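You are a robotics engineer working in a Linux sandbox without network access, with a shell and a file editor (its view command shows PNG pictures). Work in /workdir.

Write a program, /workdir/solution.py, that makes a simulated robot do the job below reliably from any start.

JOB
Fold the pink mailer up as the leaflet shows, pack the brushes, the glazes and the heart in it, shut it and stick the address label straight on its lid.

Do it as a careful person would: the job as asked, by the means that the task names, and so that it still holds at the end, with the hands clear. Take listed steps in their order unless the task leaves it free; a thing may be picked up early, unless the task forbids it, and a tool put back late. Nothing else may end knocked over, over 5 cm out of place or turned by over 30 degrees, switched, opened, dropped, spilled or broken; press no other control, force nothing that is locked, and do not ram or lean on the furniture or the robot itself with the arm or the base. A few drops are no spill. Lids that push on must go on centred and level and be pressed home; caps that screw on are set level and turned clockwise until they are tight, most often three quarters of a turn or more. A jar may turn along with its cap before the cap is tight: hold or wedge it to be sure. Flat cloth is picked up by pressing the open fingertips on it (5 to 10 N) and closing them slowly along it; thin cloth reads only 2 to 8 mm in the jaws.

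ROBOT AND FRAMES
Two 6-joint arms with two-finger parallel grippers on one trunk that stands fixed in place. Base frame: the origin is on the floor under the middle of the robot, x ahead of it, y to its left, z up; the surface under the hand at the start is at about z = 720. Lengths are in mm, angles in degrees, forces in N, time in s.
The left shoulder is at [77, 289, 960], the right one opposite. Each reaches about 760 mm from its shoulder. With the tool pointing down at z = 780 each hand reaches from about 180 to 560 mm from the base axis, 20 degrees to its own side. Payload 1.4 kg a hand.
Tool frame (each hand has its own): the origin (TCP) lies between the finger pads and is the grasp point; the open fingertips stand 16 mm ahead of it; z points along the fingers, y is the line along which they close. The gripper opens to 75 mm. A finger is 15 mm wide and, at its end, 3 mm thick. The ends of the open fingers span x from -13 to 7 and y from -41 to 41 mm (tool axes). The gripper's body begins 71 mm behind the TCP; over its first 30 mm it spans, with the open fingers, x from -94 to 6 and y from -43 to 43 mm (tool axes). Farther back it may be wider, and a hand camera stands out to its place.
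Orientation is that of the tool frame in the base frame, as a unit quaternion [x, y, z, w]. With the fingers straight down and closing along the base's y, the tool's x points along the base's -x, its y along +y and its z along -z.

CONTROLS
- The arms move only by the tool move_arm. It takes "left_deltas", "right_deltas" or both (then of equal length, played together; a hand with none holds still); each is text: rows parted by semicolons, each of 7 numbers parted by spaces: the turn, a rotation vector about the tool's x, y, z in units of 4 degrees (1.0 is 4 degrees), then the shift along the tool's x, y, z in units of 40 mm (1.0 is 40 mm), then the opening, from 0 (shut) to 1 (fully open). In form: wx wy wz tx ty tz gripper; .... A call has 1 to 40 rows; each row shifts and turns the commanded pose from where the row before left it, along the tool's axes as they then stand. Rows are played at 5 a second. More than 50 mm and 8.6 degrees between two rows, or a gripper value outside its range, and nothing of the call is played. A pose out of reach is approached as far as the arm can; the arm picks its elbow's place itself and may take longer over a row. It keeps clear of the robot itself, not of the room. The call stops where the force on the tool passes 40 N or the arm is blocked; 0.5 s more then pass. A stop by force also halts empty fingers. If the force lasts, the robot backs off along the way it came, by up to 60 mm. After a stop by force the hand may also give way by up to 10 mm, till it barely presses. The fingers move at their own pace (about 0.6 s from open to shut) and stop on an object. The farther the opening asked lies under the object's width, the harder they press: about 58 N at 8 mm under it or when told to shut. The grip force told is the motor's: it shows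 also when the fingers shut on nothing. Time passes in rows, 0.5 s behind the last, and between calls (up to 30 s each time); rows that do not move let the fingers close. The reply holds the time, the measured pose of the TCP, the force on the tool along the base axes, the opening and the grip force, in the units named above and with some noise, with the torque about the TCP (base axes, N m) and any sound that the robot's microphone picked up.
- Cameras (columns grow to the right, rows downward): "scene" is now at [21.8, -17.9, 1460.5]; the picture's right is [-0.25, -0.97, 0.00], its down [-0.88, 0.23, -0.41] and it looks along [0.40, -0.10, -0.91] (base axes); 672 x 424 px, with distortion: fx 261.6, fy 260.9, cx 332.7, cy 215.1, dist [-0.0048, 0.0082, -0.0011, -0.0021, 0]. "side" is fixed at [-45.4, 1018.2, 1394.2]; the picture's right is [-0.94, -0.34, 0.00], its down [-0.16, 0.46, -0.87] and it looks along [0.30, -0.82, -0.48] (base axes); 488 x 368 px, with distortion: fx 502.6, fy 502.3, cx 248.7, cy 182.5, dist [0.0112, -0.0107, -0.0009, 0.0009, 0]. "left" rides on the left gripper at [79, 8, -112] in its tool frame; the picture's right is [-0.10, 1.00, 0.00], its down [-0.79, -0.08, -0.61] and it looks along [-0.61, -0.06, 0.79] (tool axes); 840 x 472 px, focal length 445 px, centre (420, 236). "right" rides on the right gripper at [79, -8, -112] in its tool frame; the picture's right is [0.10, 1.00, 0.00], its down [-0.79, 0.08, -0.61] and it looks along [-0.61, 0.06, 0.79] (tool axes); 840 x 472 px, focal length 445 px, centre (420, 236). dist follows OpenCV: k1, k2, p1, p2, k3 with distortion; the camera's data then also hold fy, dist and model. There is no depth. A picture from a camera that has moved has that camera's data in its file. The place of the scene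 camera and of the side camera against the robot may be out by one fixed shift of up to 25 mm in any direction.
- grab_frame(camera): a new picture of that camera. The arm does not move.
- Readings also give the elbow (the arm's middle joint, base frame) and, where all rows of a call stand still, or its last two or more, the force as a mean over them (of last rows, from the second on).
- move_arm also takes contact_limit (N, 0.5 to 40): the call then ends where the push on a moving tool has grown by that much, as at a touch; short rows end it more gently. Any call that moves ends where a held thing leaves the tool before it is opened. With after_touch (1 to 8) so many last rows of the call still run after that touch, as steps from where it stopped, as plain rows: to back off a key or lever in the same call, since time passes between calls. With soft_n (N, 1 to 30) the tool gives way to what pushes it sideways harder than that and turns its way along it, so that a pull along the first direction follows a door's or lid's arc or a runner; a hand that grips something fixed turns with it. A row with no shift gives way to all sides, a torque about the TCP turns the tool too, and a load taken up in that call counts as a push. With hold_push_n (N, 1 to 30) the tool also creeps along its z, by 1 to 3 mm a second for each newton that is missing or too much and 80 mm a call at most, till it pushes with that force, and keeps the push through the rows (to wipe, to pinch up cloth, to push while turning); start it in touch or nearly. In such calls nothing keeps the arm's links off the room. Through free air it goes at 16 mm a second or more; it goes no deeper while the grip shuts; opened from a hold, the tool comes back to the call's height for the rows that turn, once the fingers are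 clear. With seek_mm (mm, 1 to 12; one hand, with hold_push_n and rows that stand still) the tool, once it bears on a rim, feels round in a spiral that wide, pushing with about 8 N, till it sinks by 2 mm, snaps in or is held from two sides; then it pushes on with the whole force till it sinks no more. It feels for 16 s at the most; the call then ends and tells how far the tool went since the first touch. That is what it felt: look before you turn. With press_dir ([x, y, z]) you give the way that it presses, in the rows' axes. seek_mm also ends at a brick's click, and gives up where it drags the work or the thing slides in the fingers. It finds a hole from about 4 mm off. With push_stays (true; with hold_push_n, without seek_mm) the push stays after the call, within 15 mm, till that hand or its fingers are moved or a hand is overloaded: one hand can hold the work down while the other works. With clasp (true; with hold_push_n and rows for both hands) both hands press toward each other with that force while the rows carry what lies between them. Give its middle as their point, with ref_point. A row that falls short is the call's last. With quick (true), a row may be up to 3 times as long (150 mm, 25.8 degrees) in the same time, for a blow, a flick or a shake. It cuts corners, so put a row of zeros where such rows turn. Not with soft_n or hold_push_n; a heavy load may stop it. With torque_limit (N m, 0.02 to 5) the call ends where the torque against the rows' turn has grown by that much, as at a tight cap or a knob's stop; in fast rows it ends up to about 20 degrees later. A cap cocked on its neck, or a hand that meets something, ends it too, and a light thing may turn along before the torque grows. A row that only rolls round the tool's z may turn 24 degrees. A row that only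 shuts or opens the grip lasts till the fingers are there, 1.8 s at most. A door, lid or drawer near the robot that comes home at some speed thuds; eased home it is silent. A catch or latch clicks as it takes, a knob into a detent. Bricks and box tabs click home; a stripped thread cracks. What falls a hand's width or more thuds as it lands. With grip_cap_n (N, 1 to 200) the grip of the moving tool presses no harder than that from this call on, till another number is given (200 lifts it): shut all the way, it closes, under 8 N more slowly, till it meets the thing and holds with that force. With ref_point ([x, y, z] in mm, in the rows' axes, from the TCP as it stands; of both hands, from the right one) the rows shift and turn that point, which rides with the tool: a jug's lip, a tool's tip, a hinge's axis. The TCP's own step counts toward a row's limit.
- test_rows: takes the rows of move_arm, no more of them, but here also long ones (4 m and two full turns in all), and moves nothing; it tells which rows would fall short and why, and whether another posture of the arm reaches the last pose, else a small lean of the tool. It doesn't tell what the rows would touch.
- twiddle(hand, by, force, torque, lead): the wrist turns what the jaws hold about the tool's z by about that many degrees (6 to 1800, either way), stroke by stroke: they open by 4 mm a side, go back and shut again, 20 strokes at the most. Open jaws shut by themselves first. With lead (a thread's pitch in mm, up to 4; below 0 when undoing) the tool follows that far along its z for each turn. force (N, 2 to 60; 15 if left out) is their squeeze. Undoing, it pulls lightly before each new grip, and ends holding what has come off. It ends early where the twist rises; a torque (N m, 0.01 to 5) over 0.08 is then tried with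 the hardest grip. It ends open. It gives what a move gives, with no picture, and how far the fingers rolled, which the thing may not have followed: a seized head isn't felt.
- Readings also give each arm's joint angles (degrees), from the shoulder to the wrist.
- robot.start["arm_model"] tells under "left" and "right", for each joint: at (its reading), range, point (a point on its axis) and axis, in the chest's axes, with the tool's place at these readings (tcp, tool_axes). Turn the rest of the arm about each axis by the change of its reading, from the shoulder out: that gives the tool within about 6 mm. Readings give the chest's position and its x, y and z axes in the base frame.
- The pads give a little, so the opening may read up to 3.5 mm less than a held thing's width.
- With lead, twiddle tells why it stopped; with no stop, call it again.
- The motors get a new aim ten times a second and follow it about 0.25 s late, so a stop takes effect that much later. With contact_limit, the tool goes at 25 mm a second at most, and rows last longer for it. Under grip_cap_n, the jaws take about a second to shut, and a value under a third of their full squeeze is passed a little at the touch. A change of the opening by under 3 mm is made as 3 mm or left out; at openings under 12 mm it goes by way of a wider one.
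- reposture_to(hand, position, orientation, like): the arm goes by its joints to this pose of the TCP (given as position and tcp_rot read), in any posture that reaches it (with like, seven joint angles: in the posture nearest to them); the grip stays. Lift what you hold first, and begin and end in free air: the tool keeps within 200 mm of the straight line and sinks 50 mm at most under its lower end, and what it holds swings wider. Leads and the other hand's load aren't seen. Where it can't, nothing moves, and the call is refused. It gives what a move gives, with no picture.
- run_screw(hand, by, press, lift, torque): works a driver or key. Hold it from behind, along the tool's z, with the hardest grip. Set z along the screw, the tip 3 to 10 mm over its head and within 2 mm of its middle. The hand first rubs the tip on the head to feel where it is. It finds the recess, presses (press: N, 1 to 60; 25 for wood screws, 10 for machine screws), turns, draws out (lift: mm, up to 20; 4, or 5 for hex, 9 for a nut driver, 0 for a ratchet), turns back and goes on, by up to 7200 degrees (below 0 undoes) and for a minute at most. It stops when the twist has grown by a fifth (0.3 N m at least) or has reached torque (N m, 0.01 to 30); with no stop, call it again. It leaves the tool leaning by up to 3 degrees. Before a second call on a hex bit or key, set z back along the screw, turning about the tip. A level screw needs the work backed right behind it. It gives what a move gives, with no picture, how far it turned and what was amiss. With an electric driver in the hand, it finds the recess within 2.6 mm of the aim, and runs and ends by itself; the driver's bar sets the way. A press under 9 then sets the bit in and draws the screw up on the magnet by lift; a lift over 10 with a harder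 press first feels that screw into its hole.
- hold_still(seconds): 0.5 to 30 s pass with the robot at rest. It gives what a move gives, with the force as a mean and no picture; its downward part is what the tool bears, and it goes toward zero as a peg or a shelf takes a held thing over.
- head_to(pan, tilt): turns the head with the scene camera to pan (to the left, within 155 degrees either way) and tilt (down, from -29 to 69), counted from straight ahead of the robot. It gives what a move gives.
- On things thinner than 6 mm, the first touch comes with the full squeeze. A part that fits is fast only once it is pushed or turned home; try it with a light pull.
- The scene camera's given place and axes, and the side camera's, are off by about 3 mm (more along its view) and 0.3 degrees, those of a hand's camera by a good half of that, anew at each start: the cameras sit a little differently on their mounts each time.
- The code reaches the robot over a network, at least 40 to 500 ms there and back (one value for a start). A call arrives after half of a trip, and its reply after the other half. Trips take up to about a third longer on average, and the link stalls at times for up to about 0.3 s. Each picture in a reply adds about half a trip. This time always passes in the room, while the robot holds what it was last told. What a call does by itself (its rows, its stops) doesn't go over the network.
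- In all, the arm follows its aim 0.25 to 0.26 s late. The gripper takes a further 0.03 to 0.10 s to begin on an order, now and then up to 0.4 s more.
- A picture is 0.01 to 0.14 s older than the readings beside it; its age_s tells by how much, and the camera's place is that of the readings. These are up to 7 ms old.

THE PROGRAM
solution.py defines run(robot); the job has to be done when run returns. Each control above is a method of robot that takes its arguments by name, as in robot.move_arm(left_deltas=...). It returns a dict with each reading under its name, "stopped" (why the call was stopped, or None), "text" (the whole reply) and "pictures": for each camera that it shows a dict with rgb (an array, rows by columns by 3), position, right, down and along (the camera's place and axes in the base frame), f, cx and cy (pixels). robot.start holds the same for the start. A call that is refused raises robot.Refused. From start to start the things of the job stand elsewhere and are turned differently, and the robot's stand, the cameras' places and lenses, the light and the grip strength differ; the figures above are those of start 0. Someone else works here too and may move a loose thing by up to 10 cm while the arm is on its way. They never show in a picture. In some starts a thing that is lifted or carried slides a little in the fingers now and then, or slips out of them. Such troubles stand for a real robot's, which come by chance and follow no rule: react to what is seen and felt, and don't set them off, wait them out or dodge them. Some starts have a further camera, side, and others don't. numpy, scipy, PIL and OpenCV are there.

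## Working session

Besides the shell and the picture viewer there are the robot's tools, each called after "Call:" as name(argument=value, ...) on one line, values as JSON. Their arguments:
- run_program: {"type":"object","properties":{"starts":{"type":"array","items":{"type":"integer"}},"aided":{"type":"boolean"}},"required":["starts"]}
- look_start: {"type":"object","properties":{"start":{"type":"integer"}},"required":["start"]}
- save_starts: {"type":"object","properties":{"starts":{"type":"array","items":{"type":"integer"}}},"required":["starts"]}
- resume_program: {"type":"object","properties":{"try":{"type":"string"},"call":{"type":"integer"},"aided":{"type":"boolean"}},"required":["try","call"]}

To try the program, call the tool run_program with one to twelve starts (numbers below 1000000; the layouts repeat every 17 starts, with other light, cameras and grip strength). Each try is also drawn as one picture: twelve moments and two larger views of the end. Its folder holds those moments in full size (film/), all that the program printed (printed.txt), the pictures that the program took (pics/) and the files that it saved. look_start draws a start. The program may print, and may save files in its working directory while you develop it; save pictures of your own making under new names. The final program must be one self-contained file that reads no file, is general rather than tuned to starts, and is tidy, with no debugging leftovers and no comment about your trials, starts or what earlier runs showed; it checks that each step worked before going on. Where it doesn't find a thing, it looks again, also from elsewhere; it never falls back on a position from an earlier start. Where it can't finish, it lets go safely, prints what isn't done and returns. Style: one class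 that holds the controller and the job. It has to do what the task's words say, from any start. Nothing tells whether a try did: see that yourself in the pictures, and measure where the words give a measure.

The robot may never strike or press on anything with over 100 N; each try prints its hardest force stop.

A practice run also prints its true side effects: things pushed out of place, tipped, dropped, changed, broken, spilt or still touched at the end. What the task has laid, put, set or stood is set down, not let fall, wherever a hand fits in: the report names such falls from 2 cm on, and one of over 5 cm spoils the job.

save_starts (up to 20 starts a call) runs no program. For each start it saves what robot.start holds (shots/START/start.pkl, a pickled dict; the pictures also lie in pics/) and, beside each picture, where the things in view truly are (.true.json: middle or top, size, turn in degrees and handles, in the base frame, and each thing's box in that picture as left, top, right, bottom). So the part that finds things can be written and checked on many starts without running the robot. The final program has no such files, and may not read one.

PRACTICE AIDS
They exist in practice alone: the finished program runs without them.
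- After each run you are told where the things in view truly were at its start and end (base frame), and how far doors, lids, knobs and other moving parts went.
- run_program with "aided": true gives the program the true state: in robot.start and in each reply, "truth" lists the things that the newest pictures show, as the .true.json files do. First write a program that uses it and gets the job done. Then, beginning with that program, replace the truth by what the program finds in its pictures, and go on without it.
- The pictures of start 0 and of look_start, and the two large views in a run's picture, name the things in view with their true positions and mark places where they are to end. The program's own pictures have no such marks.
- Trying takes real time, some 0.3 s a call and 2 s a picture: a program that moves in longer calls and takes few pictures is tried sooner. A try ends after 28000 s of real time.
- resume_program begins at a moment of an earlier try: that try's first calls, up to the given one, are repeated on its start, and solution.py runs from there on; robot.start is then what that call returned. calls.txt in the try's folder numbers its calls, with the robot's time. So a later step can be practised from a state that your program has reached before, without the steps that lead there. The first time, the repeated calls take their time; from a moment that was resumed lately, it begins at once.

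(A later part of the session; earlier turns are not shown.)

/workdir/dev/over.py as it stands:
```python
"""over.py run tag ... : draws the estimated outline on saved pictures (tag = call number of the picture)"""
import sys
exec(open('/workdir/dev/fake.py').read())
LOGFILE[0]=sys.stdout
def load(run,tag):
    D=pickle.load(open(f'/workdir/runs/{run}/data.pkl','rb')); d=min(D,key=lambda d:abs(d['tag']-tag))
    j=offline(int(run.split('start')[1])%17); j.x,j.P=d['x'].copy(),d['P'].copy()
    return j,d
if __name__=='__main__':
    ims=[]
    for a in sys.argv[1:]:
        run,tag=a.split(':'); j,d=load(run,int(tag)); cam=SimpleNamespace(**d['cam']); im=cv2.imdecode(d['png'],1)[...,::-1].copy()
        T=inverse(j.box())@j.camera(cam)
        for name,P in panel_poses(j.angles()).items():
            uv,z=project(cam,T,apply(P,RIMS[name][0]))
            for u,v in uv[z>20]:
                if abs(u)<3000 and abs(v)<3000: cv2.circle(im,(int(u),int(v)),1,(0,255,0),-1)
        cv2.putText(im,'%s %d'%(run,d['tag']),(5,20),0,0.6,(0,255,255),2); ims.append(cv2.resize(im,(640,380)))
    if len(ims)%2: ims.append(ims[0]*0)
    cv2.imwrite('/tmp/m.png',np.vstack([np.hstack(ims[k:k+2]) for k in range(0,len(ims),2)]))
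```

```bash
cd /workdir; sed -n 1,262p dev/c4_plan.py
```

```text
    # ------------------------------------------------------------ planning

    def balls(self, hand, q, opening):
        """Centres and radii of balls that cover a hand and its forearm, and their z in the tool's frame."""
        T, p, axes = self.chain(hand, q)
        shape = np.vstack([hand_shape(opening), self.arms[hand].cargo])
        centres = shape[:, :3] @ np.swapaxes(T[..., :3, :3], -1, -2) + T[..., None, :3, 3]
        wrist, out, along = p[..., 4, :], -SIDE[hand] * axes[..., 4, :], axes[..., 5, :]
        motor = [wrist + 73 * out + x * along + y * np.cross(out, along) for x, y in disc(21)[::4]]
        arm = [*motor, wrist + 40 * out, wrist, *np.linspace(p[..., 3, :], p[..., 2, :], 6)]
        radii = np.r_[shape[:, 3], np.full(len(motor), 14), 34, 36, 42, 38, 38, 40, 44, 50]
        return np.concatenate([centres, np.stack(arm, -2)], -2), radii, np.r_[shape[:, 2], np.full(len(arm), -200)]

    def true_joints(self, hand, T):
        """The joint angles that an arm without errors would need for true poses, and the margin left."""
        errors = self.x[ERRORS[hand]]
        base, more = self.flaws(hand, errors, np.array([0, -5, -1, -0.5, 0, 0]))
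        q, margin = self.solve(hand, inverse(base) @ T)
        limits = self.arms[hand].limits + more[:, None]
        return q, np.minimum(margin + 3, np.minimum(q - limits[:, 0], limits[:, 1] - q).min(-1))

    def occupied(self, hand, poses, opening):
        """Balls (x, y, z, radius) that cover a hand at true poses."""
        centres, radii, _ = self.balls(hand, self.true_joints(hand, np.array(poses))[0], opening)
        centres = apply(self.flaws(hand, self.x[ERRORS[hand]], np.zeros(6))[0], centres)
        return np.concatenate([np.c_[c, radii] for c in centres])

    def off_body(self, hand, q, opening):
        """How much nearer to its body the robot would let a hand come that is told to take these joint angles."""
        centres, radii, z = self.balls(hand, q, opening)
        gap = np.minimum(distance(PLATE, centres), np.where(z > -200, distance(SHOULDERS[hand], centres), 99))
        return (gap - radii).min(-1) - self.aloof

    def clearance(self, hand, q, opening, folds=None, touch=False, ignore=(), avoid=None, force=0):
        """How freely a hand stands at these joint angles: 0 is in touch, 1 and more is ample room.

        With `touch` the fingertips may touch the mailer ('card') or the table too ('all').
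        `avoid` holds the balls of the other arm. To press down with a `force`, the arm needs room to be commanded further.
        """
        centres, radii, z = self.balls(hand, q, opening)
        centres = apply(self.flaws(hand, self.x[ERRORS[hand]], np.zeros(6))[0], centres)
        wanted = np.clip(2 + 0.11 * (TIP - z), 2 if touch else 5, 14)
        gap = centres[..., 2] - TABLE
        box = (folds or {}).get('box', self.box())
        for name, T in panel_poses({**self.angles(), **(folds or {})}).items():
            if name not in ignore:
                HULLS[name].T = box @ T
                gap = np.minimum(gap, distance(HULLS[name], centres))
        if touch:
            gap[..., z > 5] = 99 if touch == 'all' else centres[..., z > 5, 2] - TABLE
        plate = distance(PLATE, centres) - np.where((z < -40) & (z > -120), 15, 6)
        gap, close = np.minimum(gap, plate), (plate - radii).min(-1) < 70
        for name, solid in self.things.items():
            if name not in ignore and distance(solid, centres[:, 0]).min() < 550 - 250 * (name in GOODS):
                gap = np.minimum(gap, distance(solid, centres))
        if avoid is None:
            other = OTHER[hand]
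            avoid = self.occupied(other, [self.arms[other].goal], self.arms[other].grip * 75)
        near = np.flatnonzero(((avoid[:, :3] + avoid[:, 3:] + 95 > centres.min((0, 1)))
                               & (avoid[:, :3] - avoid[:, 3:] - 95 < centres.max((0, 1)))).all(1))
        for part in np.array_split(near, 1 + len(near) // 100) if len(near) else ():
            gaps = cdist(centres.reshape(-1, 3), avoid[part, :3]) - avoid[part, 3]
            gap = np.minimum(gap, gaps.min(1).reshape(gap.shape) - self.apart)
        room = ((gap - radii) / wanted).min(-1)
        q = q - self.x[ERRORS[hand]][:6]
        if close.any():
            room[close] = np.minimum(room[close], self.off_body(hand, q[close], opening) / 7)
        if force:
            q = q + self.strain(hand, q, (0, 0, -force))
            margin = np.minimum(q - self.arms[hand].limits[:, 0], self.arms[hand].limits[:, 1] - q).min(-1)
            spare = np.minimum(margin, self.off_body(hand, q, opening) + 6) / 8
            room = np.minimum(room, np.maximum(spare, 0.4 + 0.03 * spare))
        return room

    def choose(self, hand, plan, ranges, stages, merit=None, avoid=None, jumps=None):
        """The values for which a plan's poses are in reach and have the most room.

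        `plan` turns values into one pose for each stage. A range is (lowest, preferred, highest).
        A stage holds the arguments of `clearance`. `merit` rates values on the same scale as room.
        """
        low, liked, high = np.array(ranges, float).T
        span = np.maximum(high - low, 1e-6)
        values = low + span * self.random.random((100 * len(low), len(low)))
        values[0] = liked
        kept = []
        for spread in np.geomspace(0.2, 0.015, 2 * len(low)):
            q, margin = self.true_joints(hand, np.array([plan(*v) for v in values]))
            jump = np.abs(np.diff(q, axis=1))[:, jumps or slice(None)].max((1, 2), initial=0)
            room = np.minimum(margin.min(1) / 8, (100 - jump) / 8)
            if merit:
                room = np.minimum(room, [merit(*v) for v in values])
            worth = np.argsort(-room)[:150]
            room[np.setdiff1d(np.arange(len(room)), worth)] = -99
            for k, stage in enumerate(stages):
                room[worth] = np.minimum(room[worth], self.clearance(hand, q[worth, k], avoid=avoid, **stage))
            score = np.minimum(room, 1 + 0.03 * np.minimum(room, 3)) - 0.8 * (((values - liked) / span) ** 2).sum(1)
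            kept = sorted(kept + list(zip(score, room, values.tolist())), reverse=True)[:5]
            values = np.array([v for _, _, v in kept]).repeat(12, 0)
            values = np.clip(values + spread * span * self.random.normal(size=values.shape), low, high)
        self.chosen(hand, plan, stages, avoid, *kept[0][1:])
        if kept[0][1] < self.least:
            raise Failed(f'there is no room for the {hand} hand')
        self.room = min(self.room, kept[0][1])
        return kept[0][2]

    def route(self, hand, T, opening):
        """Joint angles along a clear way to a pose. Where it begins or ends close to something, it soon gains room."""
        arm = self.arms[hand]

        def steps(poses):
            qs, margins = self.true_joints(hand, np.array(poses))
            way = [qs[:1]]
            for a, b in zip(qs, qs[1:]):
                way.append(np.linspace(a, b, 2 + int(np.abs((b - a) * [1, 1, 1, 0.6, 0.5, 0.3]).max() / 1.5))[1:])
            return np.concatenate(way), margins[1:-1].min(initial=99)

        def room(qs):
            rooms, early = self.clearance(hand, qs, opening), min(len(qs) - 1, 6)
            rooms[:early] = np.minimum(rooms[:early], self.clearance(hand, qs[:early], arm.grip * 75))
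            return rooms

        def routes():
            yield []
            for lift in (40, 90, 160):
                up = pose([0, 0, lift])
                yield from ([up @ T], [up @ arm.goal], [up @ arm.goal, up @ T])
            back = pose([0, 0, -50])
            for via in ([], [self.rest_pose(hand)]):
                yield from (via + [T @ back], [arm.goal @ back] + via, [arm.goal @ back] + via + [T @ back])
            for _ in range(120):
                a, b = (nudge(np.r_[self.random.normal(0, 45, 3), self.random.normal(0, 8, 3)]) for _ in 'ab')
                up = pose([0, 0, self.random.uniform(0, 120)])
                yield [up @ arm.goal @ a, up @ T @ b]

        first, last = room(self.true_joints(hand, np.array([arm.goal, T]))[0]) - 0.1
        best = (-99, -99, None)
        for via in routes():
            qs, margin = steps([arm.goal, *via, T])
            if margin > 4:
                rooms, gain = room(qs), 0.07 * np.arange(len(qs))
                wanted = np.minimum(np.minimum(first + gain, last + gain[::-1]), 0.9)
                best = max(best, ((rooms - wanted).min(), rooms.min(), qs), key=lambda found: found[0])
                if best[0] >= 0:
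                    break
        if best[1] < min(0.1, first, last):
            raise Failed(f'there is no clear way for the {hand} hand')
        return best[2]

    def go(self, hand, T, opening=None):
        """Takes a hand to a true pose by a way that is clear; wider of the other arm, if the robot refuses to pass it."""
        arm, base = self.arms[hand], self.flaws(hand, self.x[ERRORS[hand]], np.zeros(6))[0]
        opening = arm.grip * 75 if opening is None else opening
        self.realign(hand)
        for _ in range(4):
            goals = base @ self.chain(hand, self.route(hand, T, opening)[2:-1:2])[0]
            arm.goal, arm.trim = T, arm.trim * 0.5
            if self.drive({hand: [self.joints_for(hand, G)[0] for G in (*goals, T)]}, {hand: opening / 75}, firm=False):
                return self.realign(hand)
            if 'the other arm' not in self.reply['text']:
                break
        raise Failed(f'the {hand} arm was stopped on its way')

    @staticmethod
    def rest_pose(hand):
        return pose([290, -SIDE[hand] * 470, 985], DOWN)

    def rest(self, *hands):
        for hand in hands:
            if np.abs(difference(self.arms[hand].goal, self.rest_pose(hand))).max() > 20:
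                self.go(hand, self.rest_pose(hand))

    def look(self, hand, point, way, far=(120, 160, 280), slack=25):
        """A picture of a point by a hand's camera, taken about along a direction."""
        heading, lean = np.degrees(np.arctan2(way[1], way[0])), np.degrees(np.arctan2(np.hypot(*way[:2]), -way[2]))

        def plan(heading, lean, roll, far):
            return [pose(point, rz(heading) @ tilted(lean, 0, 0) @ rz(roll)) @ pose([0, 0, -far], ry(25)) @ pose([-79, 0, 112])]

        ranges = [heading + np.array([-slack, 0, slack]), lean + np.array([-slack, 0, slack]), (-180, 0, 180), far]
        self.go(hand, plan(*self.choose(hand, plan, ranges, [dict(opening=75)]))[0], 75)
        return self.shot(hand)

    def look_down(self, hand, point, far=(190, 240, 320)):
        """A picture of a point from above, and a little from the side of the hand's shoulder."""
        way = unit((point - self.arms[hand].base) * [1, 1, 0])
        return self.look(hand, point, 0.3 * way - [0, 0, 1], far, 30)

    def refit(self, cam, creases):
        """Fits the estimate to a picture, after checking the angles of these creases. Returns whether it fits."""
        self.loosen(3, 1.5)
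        x, P = self.x.copy(), self.P.copy()
        found = self.track(cam) or (cam.name == 'scene' and self.search_mailer(cam, 45) and self.track(cam))
        for _ in range(3):
            if not sum(self.gauge(cam, name) for name in creases):
                break
            gauged = {name: self.angles()[name] for name in creases}
            self.x[BOX.stop:], self.P = x[BOX.stop:], P.copy()
            self.x[BOX] = self.x[BOX] if cam.name == 'scene' else x[BOX]
            self.loosen(5, 2)
            self.expect(gauged, 6)
            found = self.track(cam)
        return found

    def rethink(self, cam, creases):
        """Seeks the mailer anew, at any turn and with any angle of its large panels. Returns whether the best fit will do."""
        x, P = self.x, self.P
        fits = [(self.misfit(cam) - 0.04, x, P)]
        guesses = [{name: angle} for name in ('back', 'lid') if name in creases for angle in np.linspace(*SPANS[name], 7)]
        for guess in ({}, *guesses):
            self.x, self.P = x.copy(), P.copy()
            self.expect(guess, 10)
            if self.search_mailer(cam, 45 if guess else 180) and self.refit(cam, creases):
                fits.append((self.misfit(cam), self.x, self.P))
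        misfit, self.x, self.P = min(fits, key=lambda fit: fit[0])
        self.note('rethought', ['%.2f' % fit[0] for fit in fits])
        return misfit < 0.25

    def watch(self, *creases):
        """Finds the mailer anew from the head, and checks the angles of these creases."""
        for pan in (0, 15, -15):
            if pan:
                self.take(self.robot.head_to(pan=pan, tilt=62))
            cam = self.shot('scene')
            if (self.refit(cam, creases) and self.misfit(cam) < 0.15) or self.rethink(cam, creases):
                self.say('watched')
                return cam
        raise Failed('the mailer is not to be seen')

    def survey(self):
        """Finds the blank, measures the errors of both arms against it, and finds the other things."""
        self.play({hand: [self.rest_pose(hand)] for hand in HANDS}, step=40, swing=7)
        self.take(self.robot.head_to(pan=0, tilt=62))
        self.x[BOX] = 400, 0, -90
        self.search_mailer(self.shot('scene'), 180)
        self.loosen(25, 2)
        self.watch()
        for hand in HANDS:
            for swing, lean, roll, back in ((0, 15, 0, 170), (-25, 35, 50, 180), (25, 35, -50, 180), (0, 5, 0, 130)):
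                centre = apply(self.box(), [0, 30, 0])
                heading = np.degrees(np.arctan2(*(centre - self.arms[hand].base)[1::-1]))

                def plan(lean, back):
                    return [pose(centre, rz(heading + swing) @ tilted(lean, 0, 0) @ rz(roll)) @ pose([0, 0, -back])]

                with suppress(Failed):
                    values = self.choose(hand, plan, [(0, lean, 65), (120, back, 300)], [dict(opening=75)])
                    self.go(hand, plan(*values)[0], 75)
                    if self.track(self.shot(hand)):
                        continue
                self.withdraw(hand)
                self.watch()
            self.rest(hand)
        for pan in (0, 20, -20):
            self.take(self.robot.head_to(pan=pan, tilt=62))
            if self.find_things(self.watch()):
                return
        raise Failed('the goods, the label or the leaflet are not to be seen')

    # ------------------------------------------------------------ giving each step a place
    # A step is a generator: it plans, yields, and then acts. So it can be planned for any place of the mailer.
```

```bash
cd /workdir; cat dev/c2_see.py
```

```text
    # ------------------------------------------------------------ pictures

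    def shot(self, name):
        """A new picture, with its camera's data and the measures of colour that are used."""
        reply = self.robot.grab_frame(camera=name)
        self.clicks += reply.get('text', '').count('click')
        return self.develop(name, reply['pictures'][name])

    def develop(self, name, picture):
        R = Rotation.from_matrix(np.array([picture[k] for k in ('right', 'down', 'along')]).T).as_matrix()
        rgb = cv2.GaussianBlur(picture['rgb'].astype(np.float32), (0, 0), 0.8)
        light = rgb.mean(-1)
        cam = SimpleNamespace(
            name=name, told=pose(picture['position'], R), fx=picture['f'], fy=picture.get('fy', picture['f']),
            cx=picture['cx'], cy=picture['cy'], dist=picture.get('dist'), raw=picture['rgb'], rgb=rgb,
            light=light, pink=(rgb[..., 0] + rgb[..., 2] - 2 * rgb[..., 1]) / (light + 8))
        if name in HANDS:
            arm = self.arms[name]
            cam.q, cam.way, cam.load = arm.q, arm.way, self.load(name, arm.q)
        cam.hidden = self.robot_mask(cam)
        self.allow_for_glare(cam)
        return cam

    def allow_for_glare(self, cam):
        """In an over-exposed picture the mailer turns white: there, what is burnt out counts as pink."""
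        T, burnt = inverse(self.box()) @ self.camera(cam), cam.rgb[..., 0] > 250
        shape = self.silhouette(cam, T, panel_poses(self.angles())) * (1 - cam.hidden)
        if burnt[shape > 0].sum() > 0.3 * shape.sum():
            near = cv2.dilate(shape, np.ones((61, 61))) > 0
            cam.pink = np.where(burnt, np.maximum(cam.pink, np.where(near, 0.3, 0.14)), cam.pink)

    def camera(self, cam, x=None):
        """The true pose of a picture's camera."""
        e = (self.x if x is None else x)[ERRORS[cam.name]]
        if cam.name == 'scene':
            return pose(cam.told[:3, 3] + e[:3], turn(e[3:]) @ cam.told[:3, :3])
        return self.offset(cam.name, cam.q, e, cam.way, cam.load) @ cam.told @ nudge(e[11:17])

    def robot_mask(self, cam):
        """Where the robot may hide things in a picture."""
        T, mask = self.camera(cam), np.zeros(cam.light.shape, np.uint8)
        solids = [[(x, y, z) for x in (-100, 158) for y in (-480, 480) for z in (830, 900)]]
        for hand, arm in self.arms.items():
            for side in (-1, 1):
                solids.append(apply(self.tool(hand), [(x, side * (arm.opening / 2 + y), z) for z, back, thick in FINGER
                                                      for x in (back - 2, 9) for y in (-2, thick + 2)]))
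            solids.append(apply(self.tool(hand), [(x, y, z) for x in (-95, 9) for y in (-50, 50) for z in (-50, -90)]))
            if hand != cam.name:
                p = self.chain(hand, arm.q)[1]
                solids.append(apply(self.tool(hand), [(x, y, z) for x in (0, 98) for y in (-22, 22) for z in (-104, -140)]))
                for centre in np.concatenate([np.linspace(p[a], p[b], 12) for a, b in ((0, 2), (2, 3), (3, 4))]):
                    uv, depth = project(cam, T, centre)
                    if depth > 60 and np.abs(uv).max() < 3000:
                        cv2.circle(mask, (int(uv[0]), int(uv[1])), int(cam.fx * 62 / depth), 1, -1)
        for corners in solids:
            uv, depth = project(cam, T, np.array(corners, float))
            if (depth > 15).sum() > 3:
                cv2.fillConvexPoly(mask, cv2.convexHull(np.int32(np.clip(uv[depth > 15], -9999, 9999))), 1)
        return mask.astype(np.float32)

    # ------------------------------------------------------------ following the mailer

    def box(self, x=None):
        x = self.x if x is None else x
        return pose([x[0], x[1], TABLE], rz(x[2]))

    def angles(self, x=None):
        return dict(zip(CREASES, (self.x if x is None else x)[FOLDS]))

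    def assume(self, index, value, spread):
        """Replaces one entry of the estimate."""
        self.x[index] = value
        self.P[index, :] = self.P[:, index] = 0
        self.P[index, index] = spread ** 2

    def expect(self, angles, spread):
        for name, angle in angles.items():
            self.assume(FOLDS.start + CREASES.index(name), angle, spread)

    def bent(self, name, peak):
        """A crease that has been bent this far keeps a good part of it, even if the step is broken off."""
        self.expect({name: max(self.angles()[name], 0.6 * peak - 3)}, 6)

    def loosen(self, shift, swing):
        """Allows for the mailer having slid."""
        self.P[BOX, BOX] += np.diag([shift, shift, swing]) ** 2.0

    def silhouette(self, cam, T, poses):
        """The mailer as a camera at T, in the mailer's frame, would see it."""
        mask = np.zeros(cam.light.shape, np.uint8)
        for name, panel in PANELS.items():
            for z in (0.0, CARD):
                uv, depth = project(cam, T, apply(poses[name], [(*p, z) for p in panel[3]]))
                if depth.min() > 10:
                    cv2.fillPoly(mask, [np.round(uv * 8).astype(np.int32)], 1, shift=3)
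        return mask.astype(np.float32)

    def outline(self, cam, T, poses):
        """Points of the mailer's outline in a picture: panel, place in the blank, pixel and normal."""
        mask, found = self.silhouette(cam, T, poses), []
        for k, name in enumerate(PANELS):
            points, normals = RIMS[name]
            eye = apply(inverse(poses[name]), T[:3, 3])
            points = points + [0, 0, CARD / 2 * np.sign(eye[2] - CARD / 2)]
            uv, depth = project(cam, T, apply(poses[name], points))
            along = project(cam, T, apply(poses[name], points + np.cross(normals, [0, 0, 1])))[0] - uv
            out = project(cam, T, apply(poses[name], points + normals))[0] - uv
            n = np.c_[along[:, 1], -along[:, 0]] / (np.linalg.norm(along, axis=1)[:, None] + 1e-9)
            n *= np.sign((n * out).sum(1))[:, None]
            gap = (2 + 3.5 * cam.fx / np.maximum(depth, 30))[:, None]
            keep = ((depth > 30) & (sample(mask, uv + n * gap, 1) < 0.1) & (sample(mask, uv + n * 2 * gap, 1) < 0.1)
                    & (sample(mask, uv - n * 3, 0) > 0.9) & (sample(cam.hidden, uv, 1) < 0.1))
            found.append((np.full(keep.sum(), k), points[keep], uv[keep], n[keep]))
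        return [np.concatenate(part) for part in zip(*found)]

    @staticmethod
    def pink_edges(cam, uv, n, reach):
        """Along each normal the nearest step from pink to something that is neither pink nor the robot."""
        widest = np.ceil(reach.max())
        t = np.arange(-widest - 3, widest + 3.1, 0.5)
        line = uv[:, None] + n[:, None] * t[None, :, None]
        pink, light = sample(cam.pink, line), sample(cam.light, line)
        inner, outer, t = pink[:, :-12], pink[:, 12:], t[6:-6]
        step = (pink * light)[:, 4:-8] - (pink * light)[:, 8:-4]
        good = ((inner > 0.15) & (inner - outer > 0.2) & (outer < 0.12) & (light[:, 12:] > 0.55 * light[:, :-12])
                & (np.abs(t) <= reach[:, None]))
        score = np.where(good, step * (1 - 0.4 * np.abs(t) / reach[:, None]), 0)
        best = np.nan_to_num(score).argmax(1)
        return score[np.arange(len(best)), best] > 4, uv + n * t[best][:, None]

    def track(self, cam, rounds=9):
        """Fits the estimate to the mailer's outline in a picture. Returns False, and leaves it, if that fails."""
        start, prior = np.r_[self.x, np.zeros(6)], np.diag(np.r_[np.zeros(STATES), SHOT_SPREAD] ** 2)
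        prior[:STATES, :STATES] = self.P
        x, known = start.copy(), np.linalg.inv(prior)
        for turn_no in range(rounds):
            uv, n, J = self.outline_slopes(cam, x)
            if len(uv) < 12:
                return True
            doubt = np.sqrt(np.einsum('ij,jk,ik->i', J, prior, J))
            reach = np.clip(2.5 * doubt * 0.62 ** turn_no, 3, 70)
            found, seen = self.pink_edges(cam, uv, n, reach)
            miss = ((seen - uv) * n).sum(1)
            weight = found / (1 + (miss / (0.35 * reach)) ** 2) / np.maximum(1.5, 0.3 * reach) ** 2
            P = np.linalg.inv(known + J.T @ (J * weight[:, None]))
            x += P @ (known @ (start - x) + J.T @ (weight * miss))
        agree = (found & (np.abs(miss) < 2)).mean()
        self.tracked(cam, len(uv), agree, x[:STATES])
        if agree < 0.3:
            return len(uv) < 40
        self.x, self.P = x[:STATES], P[:STATES, :STATES]
        for hand, arm in self.arms.items():
            arm.goal = self.offset(hand, arm.aim) @ self.chain(hand, arm.aim)[0]
        return True

    def outline_slopes(self, cam, x):
        """The outline at an estimate, and how far it moves along its normals with each entry."""
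        def view(x):
            return inverse(self.box(x)) @ self.camera(cam, x) @ nudge(x[STATES:])

        T, poses = view(x), panel_poses(self.angles(x))
        panel, points, uv, n = self.outline(cam, T, poses)
        frames = np.array(list(poses.values()))[panel]
        places = np.einsum('nij,nj->ni', frames[:, :3, :3], points) + frames[:, :3, 3]
        J = np.zeros((len(uv), len(x)))
        for i in np.r_[BOX, ERRORS[cam.name], STATES:len(x)]:
            other = x.copy()
            other[i] += 0.01
            J[:, i] = ((project(cam, view(other), places)[0] - uv) * n).sum(1) / 0.01
        for k, name in enumerate(PANELS):
            while PANELS[name][0] and (panel == k).any():
                parent, point, axis, _ = PANELS[name]
                axis, arm = poses[parent][:3, :3] @ [*axis, 0], places[panel == k] - apply(poses[parent], [*point, 1])
                moved = project(cam, T, places[panel == k] + np.radians(0.1) * np.cross(axis, arm))[0]
                J[panel == k, FOLDS.start + CREASES.index(name)] = ((moved - uv[panel == k]) * n[panel == k]).sum(1) * 10
                name = parent
        return uv, n, J

    def top_view(self, cam, image, frame, half, scale, height=0.0):
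        """A picture redrawn as seen from above, on a plane of a frame; `scale` is mm a pixel."""
        X, Y = np.meshgrid(np.arange(-half[0], half[0] + 0.1, scale), np.arange(-half[1], half[1] + 0.1, scale))
        uv, depth = project(cam, self.camera(cam), apply(frame, np.stack([X, Y, np.full_like(X, height)], -1)))
        uv[depth < 20] = -99
        uv = np.clip(uv, -99, 9999).astype(np.float32)
        return cv2.remap(image, uv[..., 0], uv[..., 1], cv2.INTER_LINEAR)

    @staticmethod
    def votes(cam):
        """1 where a picture shows pink, -1 where it clearly shows something else, 0 where that is open."""
        return np.float32(np.where(cam.pink > 0.17, 1.0, np.where(cam.light > 60, -1.0, 0.0)) * (1 - cam.hidden))

    def misfit(self, cam):
        """The share of the mailer's picture in which the estimate and the pink disagree."""
        T, votes = inverse(self.box()) @ self.camera(cam), self.votes(cam)
        shape = self.silhouette(cam, T, panel_poses(self.angles()))
        size = np.ones((1 + 2 * int(6 * cam.fx / np.linalg.norm(T[:3, 3])),) * 2)
        patches = cv2.connectedComponents(cv2.morphologyEx(np.uint8(votes > 0), cv2.MORPH_OPEN, size))[1]
        joined = np.isin(patches, np.setdiff1d(patches[shape > 0], 0))
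        stray, missing = (joined & (cv2.dilate(shape, size) == 0)).sum(), ((votes < 0) & (cv2.erode(shape, size) > 0)).sum()
        return (stray + missing * (0.4 if self.stowed else 1)) / max(shape.sum(), 1)

    def search_mailer(self, cam, swing):
        """Seeks the mailer, folded as it is, over the whole table and within a swing of its turn."""
        frame, half, scale = pose([400, 0, TABLE]), (620, 780), 5.0
        view, poses = self.top_view(cam, self.votes(cam), frame, half, scale), panel_poses(self.angles())
        eye, best = self.camera(cam)[:3, 3] - self.box()[:3, 3], (-1.0, None)
        for yaw in self.x[2] + np.arange(-swing, swing + 1, 3):
            shape = np.zeros((141, 141), np.uint8)
            for name, panel in PANELS.items():
                p = apply(pose(R=rz(yaw)) @ poses[name], [(*corner, 0) for corner in panel[3]])
                corners = (p + (p - eye) * p[:, 2:] / (eye[2] - p[:, 2:]))[:, :2] / scale + 70
                cv2.fillPoly(shape, [np.round(corners * 8).astype(np.int32)], 1, shift=3)
            shape = np.float32(2.0 * shape - cv2.dilate(shape, np.ones((9, 9))))
            _, score, _, (u, v) = cv2.minMaxLoc(cv2.matchTemplate(view, shape / np.abs(shape).sum(), cv2.TM_CCORR))
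            best = max(best, (score, [400 - half[0] + (u + 70) * scale, -half[1] + (v + 70) * scale, wrap(yaw)]))
        self.note('searched', best[0], best[1])
        for i, spread in enumerate((12, 12, 3)):
            self.assume(i, best[1][i], spread)
        return best[0] > 0.3

    def gauge(self, cam, name):
        """Corrects a crease's angle if another one fits the pink in a picture better. Returns whether it did."""
        T, votes, folds = inverse(self.box()) @ self.camera(cam), self.votes(cam), self.angles()
        angles = np.arange(*SPANS.get(name.split()[-1], (0, 111)), 4.0)
        fit = np.array([(votes * self.silhouette(cam, T, panel_poses({**folds, name: a}))).sum() for a in angles])
        panel = 2500 * (cam.fx / np.linalg.norm(T[:3, 3])) ** 2
        likely = angles[fit >= fit.max() - 15 - 0.2 * min(np.ptp(fit), panel)]
        self.note('gauge', name, 'expected %.0f' % folds[name], 'likely', likely[[0, -1]], 'range %.0f' % np.ptp(fit))
        wrong = np.abs(likely - folds[name]).min() > 4
        if wrong:
            self.expect({name: angles[fit.argmax()]}, 6)
        return wrong

    # ------------------------------------------------------------ finding the other things

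    @staticmethod
    def paint(look, yaw, scale, slant, ground):
        """A thing as it is redrawn from above, and the area to compare. `slant` is where its sides show."""
        size = int(np.linalg.norm(look[0], axis=1).max() / scale) + 1
        image, area = np.full((2 * size + 1, 2 * size + 1, 3), ground, np.uint8), np.zeros((2 * size + 1,) * 2, np.uint8)

        def fill(canvas, outline, colour, shift=0.0):
            corners = (outline @ rz(yaw)[:2, :2].T + shift) / scale + size
            cv2.fillPoly(canvas, [np.round(corners * 16).astype(np.int32)], colour, cv2.LINE_8, 4)

        fill(area, look[0], 1)
        for outline, colour, height in look[1:]:
            for depth in np.arange(0, height, scale):
                fill(image, outline, np.multiply(colour, 0.6 if sum(colour) > 200 else 0.8).tolist(), slant * depth)
        for outline, colour, _ in look[1:]:
            fill(image, outline, colour)
        return cv2.GaussianBlur(image.astype(np.float32), (0, 0), 0.8), area.astype(np.float32)

    def screens(self, name):
        """The outlines of what may hide one of the goods or be taken for it: the panels, and the goods packed before it."""
        for panel, T in panel_poses(self.angles()).items():
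            yield apply(self.box() @ T, [(*corner, 0) for corner in PANELS[panel][3]])
        for other in list(GOODS)[:list(GOODS).index(name)]:
            if other in self.stowed:
                yield apply(self.place_of(other), [(*corner, 0) for corner in oblong(GOODS[other].length, GOODS[other].width)])

    def match(self, cam, name, frame, reach, yaws, scale, ground):
        """The best likeness of a thing whose top lies in the plane of a frame, and its pose there."""
        eye = apply(inverse(frame), self.camera(cam)[:3, 3])
        half = (np.linalg.norm(LOOKS[name][0], axis=1).max() // scale + 1 + np.ceil(np.divide(reach, scale))) * scale
        seen = np.float32(self.top_view(cam, 1 - cam.hidden, frame, half, scale) > 0.99)
        for p in self.screens(name) if name in GOODS else ():
            p = apply(inverse(frame), p)
            if p[:, 2].max() > -8:
                high = np.clip(p[:, 2:], 0, 0.9 * eye[2])
                corners = (p + (p - eye) * high / (eye[2] - high))[:, :2]
                cv2.fillPoly(seen, [np.round((corners + half) / scale).astype(np.int32)], 0)

        def shades(rgb):
            """The box of brushes is glossy, so only its hue counts."""
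            return 128 * (rgb + 8) / (rgb.mean(-1, keepdims=True) + 8) if name == 'brushes' else rgb

        def sums(image, template):
            return cv2.matchTemplate(image, template, cv2.TM_CCORR).astype(float)

        view = (shades(self.top_view(cam, cam.rgb, frame, half, scale)) - 128) * seen[..., None]
        channels, squares, best = cv2.split(view), (view ** 2).sum(-1), (-1.0, frame)
        for yaw in yaws:
            image, area = self.paint(LOOKS[name], yaw, scale, eye[:2] / eye[2], ground)
            image = (shades(image) - shades(image)[area > 0].mean(0)) * area[..., None]
            count = np.maximum(sums(seen, area), 1)
            view_sum = np.array([sums(channel, area) for channel in channels])
            image_sum = np.array([sums(seen, channel) for channel in cv2.split(image)])
            both = sums(view, image) - (view_sum * image_sum).sum(0) / count
            view_spread = sums(squares, area) - (view_sum ** 2).sum(0) / count
            image_spread = sums(seen, (image ** 2).sum(-1)) - (image_sum ** 2).sum(0) / count
            whole = (image ** 2).sum()
            score = both / np.sqrt(np.maximum(view_spread, 0.15 * whole) * np.maximum(image_spread, 0.7 * whole))
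            v, u = np.unravel_index(score.argmax(), score.shape)
            if score[v, u] > best[0]:
                shift = (np.array([u, v]) - (np.array(score.shape[::-1]) - 1) / 2) * scale
                best = (score[v, u], frame @ pose([*shift, 0], rz(yaw)))
        return best

    def locate(self, cam, name, frame, reach, swing, ground):
        """Seeks a thing within a reach and a swing of a frame, coarsely and then finely."""
        fine = np.linalg.norm(self.camera(cam)[:3, 3] - frame[:3, 3]) / cam.fx * 0.7
        coarse = max(np.ptp(LOOKS[name][0], axis=0).min() / 24, 1.4 * fine)
        frame = self.match(cam, name, frame, np.multiply(reach, (1, 1)), np.arange(-swing, swing + 1, 6), coarse, ground)[1]
        frame = self.match(cam, name, frame, (2 * coarse,) * 2, np.arange(-6, 6.1, 2), (coarse * fine) ** 0.5, ground)[1]
        return self.match(cam, name, frame, (coarse,) * 2, np.arange(-1.5, 1.6, 0.5), fine, ground)

    def keep(self, name, T):
        """Notes where the top of a thing is, and the room that it takes up."""
        self.places[name] = T
        self.stowed.pop(name, None)
        if name in GOODS and self.over_tray(T[:3, 3]):
            self.stowed[name] = inverse(self.box()) @ T
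            self.things.pop(name, None)
        elif name in GOODS:
            self.things[name] = block(T, GOODS[name].length, GOODS[name].width, -GOODS[name].height, 0)
        elif name == 'leaflet':
            self.things[name] = prism(T @ pose(R=rx(-25)), oblong(440, 300, 150), -200, 310)
        else:
            self.things[name] = prism(T, *{'board': (oblong(174, 244), -BOARD, 0), 'label': (oblong(56, 82), -4, 3),
                                           'feeder': (oblong(124, 122, 45), -FEEDER, 0)}[name])

    def find_things(self, cam):
        """Finds the furnishings, the board, the goods and the feeder in a picture of the whole table."""
        view = self.top_view(cam, cam.rgb * (1 - cam.hidden[..., None]), pose([550, 0, TABLE]), (350, 900), 5.0)
        x, y, light = np.arange(200, 901, 5), np.arange(-900, 901, 5), view.mean(-1)
        green = (view[..., 1] - view[..., 0]) / (light + 8)
        middle, far = np.abs(y) < 450, x > 450
        green -= np.percentile(green[np.outer(middle, far & (x < 700)) & (light > 60)], 75)
        table, wood = (green > -0.09) & (light > 60), (green < -0.19) & (view[..., 2] < 0.9 * view[..., 1])
        off = (table[middle].sum(0) < 0.15 * wood[middle].sum(0)) & (x < 450)
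        self.edge = x[off].max(initial=0) + 5
        bare = table[:, far].sum(1) < 0.1 * (light[:, far] > 0).sum(1)
        for hand, s in SIDE.items():
            side = np.abs(y[bare & (-s * y > 400)]).min(initial=900) + 30
            self.things[hand + ' furniture'] = block(pose([800, -s * (side + 300), 0]), 800, 600, 0, 900 if s < 0 else 2000)
        for name, centre, top, reach, swing, ground in (
                ('leaflet', (720, 0), 0, (300, 250), 42, GREEN), ('feeder', (420, -420), FEEDER, 280, 66, GREEN),
                ('glazes', (450, 330), BOARD + GOODS['glazes'].height, 330, 180, WOOD)):
            score, T = self.locate(cam, name, pose([*centre, TABLE + top], rz(-90)), reach, swing, ground)
            self.note('found', name, '%.2f' % score, T[:3, 3])
            if score < 0.5:
                return False
            self.keep(name, T)
        self.keep('label', self.places['feeder'])
        board = pose([0, 0, -GOODS['glazes'].height]) @ self.places['glazes']
        self.keep('board', self.locate(cam, 'board', board, 60, 18, GREEN)[1])
        for name, y in (('brushes', 75), ('heart', -75)):
            self.keep(name, board @ pose([0, y, GOODS[name].height], rz(-90 * (name == 'heart'))))
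            self.seek(cam, name, 60, 180)
        return True

    def place_of(self, name):
        """The pose of a thing's top, as it was last seen; what lies in the tray goes along with it."""
        return self.box() @ self.stowed[name] if name in self.stowed else self.places[name]

    def over_tray(self, point):
        return (np.abs(apply(inverse(self.box()), point)[:2]) < (98, 62)).all()

    def ground(self, point):
        """The height over the table, and the colour, of what lies under a point."""
        if self.over_tray(point):
            return CARD, SHADED_PINK
        return (BOARD, WOOD) if distance(self.things['board'], np.array([*point[:2], TABLE + 1])) < 0 else (0, GREEN)

    def seek(self, cam, name, reach, swing, centre=None):
        """Looks in a picture for one of the goods, within a reach of a centre or of where it was. Returns whether it is there."""
        last, found = self.place_of(name), [(0.0, None)]
        centre = last[:3, 3] if centre is None else centre
        for height, colour in {self.ground(centre)} if reach < 100 else {(CARD, SHADED_PINK), (BOARD, WOOD), (0, GREEN)}:
            frame = pose([*centre[:2], TABLE + height + GOODS[name].height], last[:3, :3])
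            score, T = self.locate(cam, name, frame, reach, swing, colour)
            found.append((score - 0.15 * (self.ground(T[:3, 3])[0] != height) - (T[0, 3] < self.edge - 10), T))
        score, T = max(found, key=lambda entry: entry[0])
        self.note('seek', cam.name, name, '%.2f' % score, T is not None and difference(T, last)[[0, 1, 5]])
        if score < (0.45 if reach < 50 else 0.55):
            return False
        self.keep(name, T)
        return True
```

```bash
cd /workdir; grep -n "heart" runs/083_start72/log.txt | cut -c1-200 | head -30; cat dev/redo.py; sed -n 1,60p dev/fake.py; grep -n "PLATE\|OVERVIEW\|^VIEW" dev/c0_head.py
```

```text
18:  seek scene heart 0.64 [  6.5 -16.7 122. ]
23:ERR heart [  4.7  -2.6   0.  132.2]
423:  TROUBLE heart there is no room for the left hand reach_for:2122 next_carry:2116 fetch_plan:2107 carry_plan:2079 choose:1062
426:#643 t1563 STEP heart | box[419, -33, 721] y-92 t0 F89 B89 L-34 T80 lfe89 lbe89 rfe90 rbe90 lo89 lt92 li86 ro89 rt87 ri92 lw92 rw91 | off [-6.1  2.4  0.4] li+6 rt+4 bru [-0.5 43.  11. ] y-179 t0; 
429:  seek scene heart 0.55 [ 1.3  8.9 90.5]
430:  seek left heart 0.54 [  -8.9    7.7 -133. ]
431:  seek left heart 0.72 [ 206.  -390.4 -166.5]
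432:MARK packed_heart call 648 time 1577 cpu 113
exec(open('/workdir/dev/over.py').read().split("if __name__")[0])
def redo(j,d):
    cam=SimpleNamespace(**d['cam']); raw=cv2.imdecode(d['png'],1); j.x,j.P=d['x'].copy(),d['P'].copy()
    for h in HANDS:
        a=j.arms[h]; a.q=d['q'][h]; a.opening=d['o'][h]; a.read=j.chain(h,a.q)[0]; a.aim=a.q
    if cam.name in HANDS: j.arms[cam.name].way=cam.way
    R=cam.told[:3,:3]
    return Packer.develop(j,cam.name,dict(right=R[:,0],down=R[:,1],along=R[:,2],position=cam.told[:3,3],rgb=raw,f=cam.fx,fy=cam.fy,cx=cam.cx,cy=cam.cy,dist=cam.dist))
"""offline stand-in robot: ideal kinematics, no physics; for syntax/planner checks"""
import pickle,json,glob,sys,time,os
exec(compile(''.join(open(f).read() for f in sorted(glob.glob('/workdir/dev/c[0-9]_*.py')))+open('/workdir/dev/harness.py').read(),'/tmp/all.py','exec'))
open('/tmp/all.py','w').write(''.join(open(f).read() for f in sorted(glob.glob('/workdir/dev/c[0-9]_*.py')))+open('/workdir/dev/harness.py').read())
class Fake:
    Refused=RuntimeError
    def __init__(s,n):
        s.start=pickle.load(open(f'/workdir/shots/{n}/start.pkl','rb')); s.r=dict(s.start); s.j=Packer(s); s.rows=0; s.width={h:0 for h in HANDS}
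        s.T={h:s.j.arms[h].read for h in HANDS}; s.things={}
        for f in glob.glob(f'/workdir/shots/{n}/pics/*.true.json'):
            for t in json.load(open(f))['things']: s.things[t['name']]=t
    def move_arm(s,**k):
        n=0
        for h in HANDS:
            if h+'_deltas' in k:
                rows=k[h+'_deltas'].split(';'); n=len(rows)
                for row in rows:
                    v=np.array(row.split(),float); assert np.linalg.norm(v[:3])*4<8.6 and np.linalg.norm(v[3:6])*40<50
                    s.T[h]=s.T[h]@pose(v[3:6]*40,turn(v[:3]*4))
                q=s.j.solve(h,s.T[h])[0]
                s.r.update({h+'_joint angles':list(np.insert(q,2,0)),h+'_position':s.T[h][:3,3],h+'_tcp_rot':Rotation.from_matrix(s.T[h][:3,:3]).as_quat(),h+'_opening':max(v[6]*75,s.width[h])})
        s.r.update(stopped=None,text='',time=s.r['time']+n*0.2+0.9); return dict(s.r)
    def hold_still(s,**k): return dict(s.r)
    def head_to(s,**k): return dict(s.r)
    def grab_frame(s,**k): return {}
class Dry(Dev):
    KEEP=False
    def shot(s,n): return None
    def realign(s,h): pass
    def settle(s,*a,**k): pass
    def track(s,c,**k): return True
    def gauge(s,*a): return False
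    def misfit(s,c): return 0 if c is None else Packer.misfit(s,c)
    def heave(s,g): return True
    def overfold_front(s,h):
        g=super().overfold_front(h); next(g); yield; s.holding(h,2.5,next,g,None)
    def say(s,tag,*h):
        if tag.startswith('STEP'): log(tag,'t%d'%s.reply['time'],'cpu %d'%(time.process_time()-s.t0),s.x[:3])
    def lab(s,*a): pass
    def mark(s,n): pass
    def pry(s,g): return True
    def seat(s,h): s.clicks=2
    def miss(s,h): return np.zeros(3)
    def seek(s,cam,name,*a): s.keep(name,s.place_of(name)); return True
    def spot_label_old(s,h):
        p=s.places['label'][:3,3]; s.look(h,p,0.25*unit((p-s.arms[h].base)*[1,1,0])-[0,0,1],(130,170,260))
    def locate(s,cam,name,frame,*a): return 1.0,frame
    def holding(s,h,w,f,*a):
        s.robot.r.width[h]=w
        try: return f(*a)
        finally: s.robot.r.width[h]=0
    def pinch(s,h,n,p): return s.holding(h,2.5,super().pinch,h,n,p)
    def roll(s,h):
        g=super().roll(h); next(g); yield; s.holding(h,10,next,g,None)
    def pack(s,h,n):
        g=super().pack(h,n); next(g); yield; s.holding(h,GOODS[n].width,next,g,None)
    def survey(j):
        T=j.robot.r.things; j.play({h:[j.rest_pose(h)] for h in HANDS}); t=T['pink mailer']
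        j.x[:3]=*t['centre'][:2],t['yaw']
        if j.WORLD: j.things,j.places,j.edge=j.WORLD['things'],j.WORLD['places'],j.WORLD['edge']; j.x=j.WORLD['x']
153:PLATE = block(pose([-42, 0, 0]), 400, 960, 802, 903)        # the slab that the arms stand on
283:OVERVIEW = (270, 310, 380)          # from how far a hand's camera sees the whole tray
286:VIEW = pose([30, 0, -70])           # from a grip back to where the hand's camera sees the whole thing between the fingers
```

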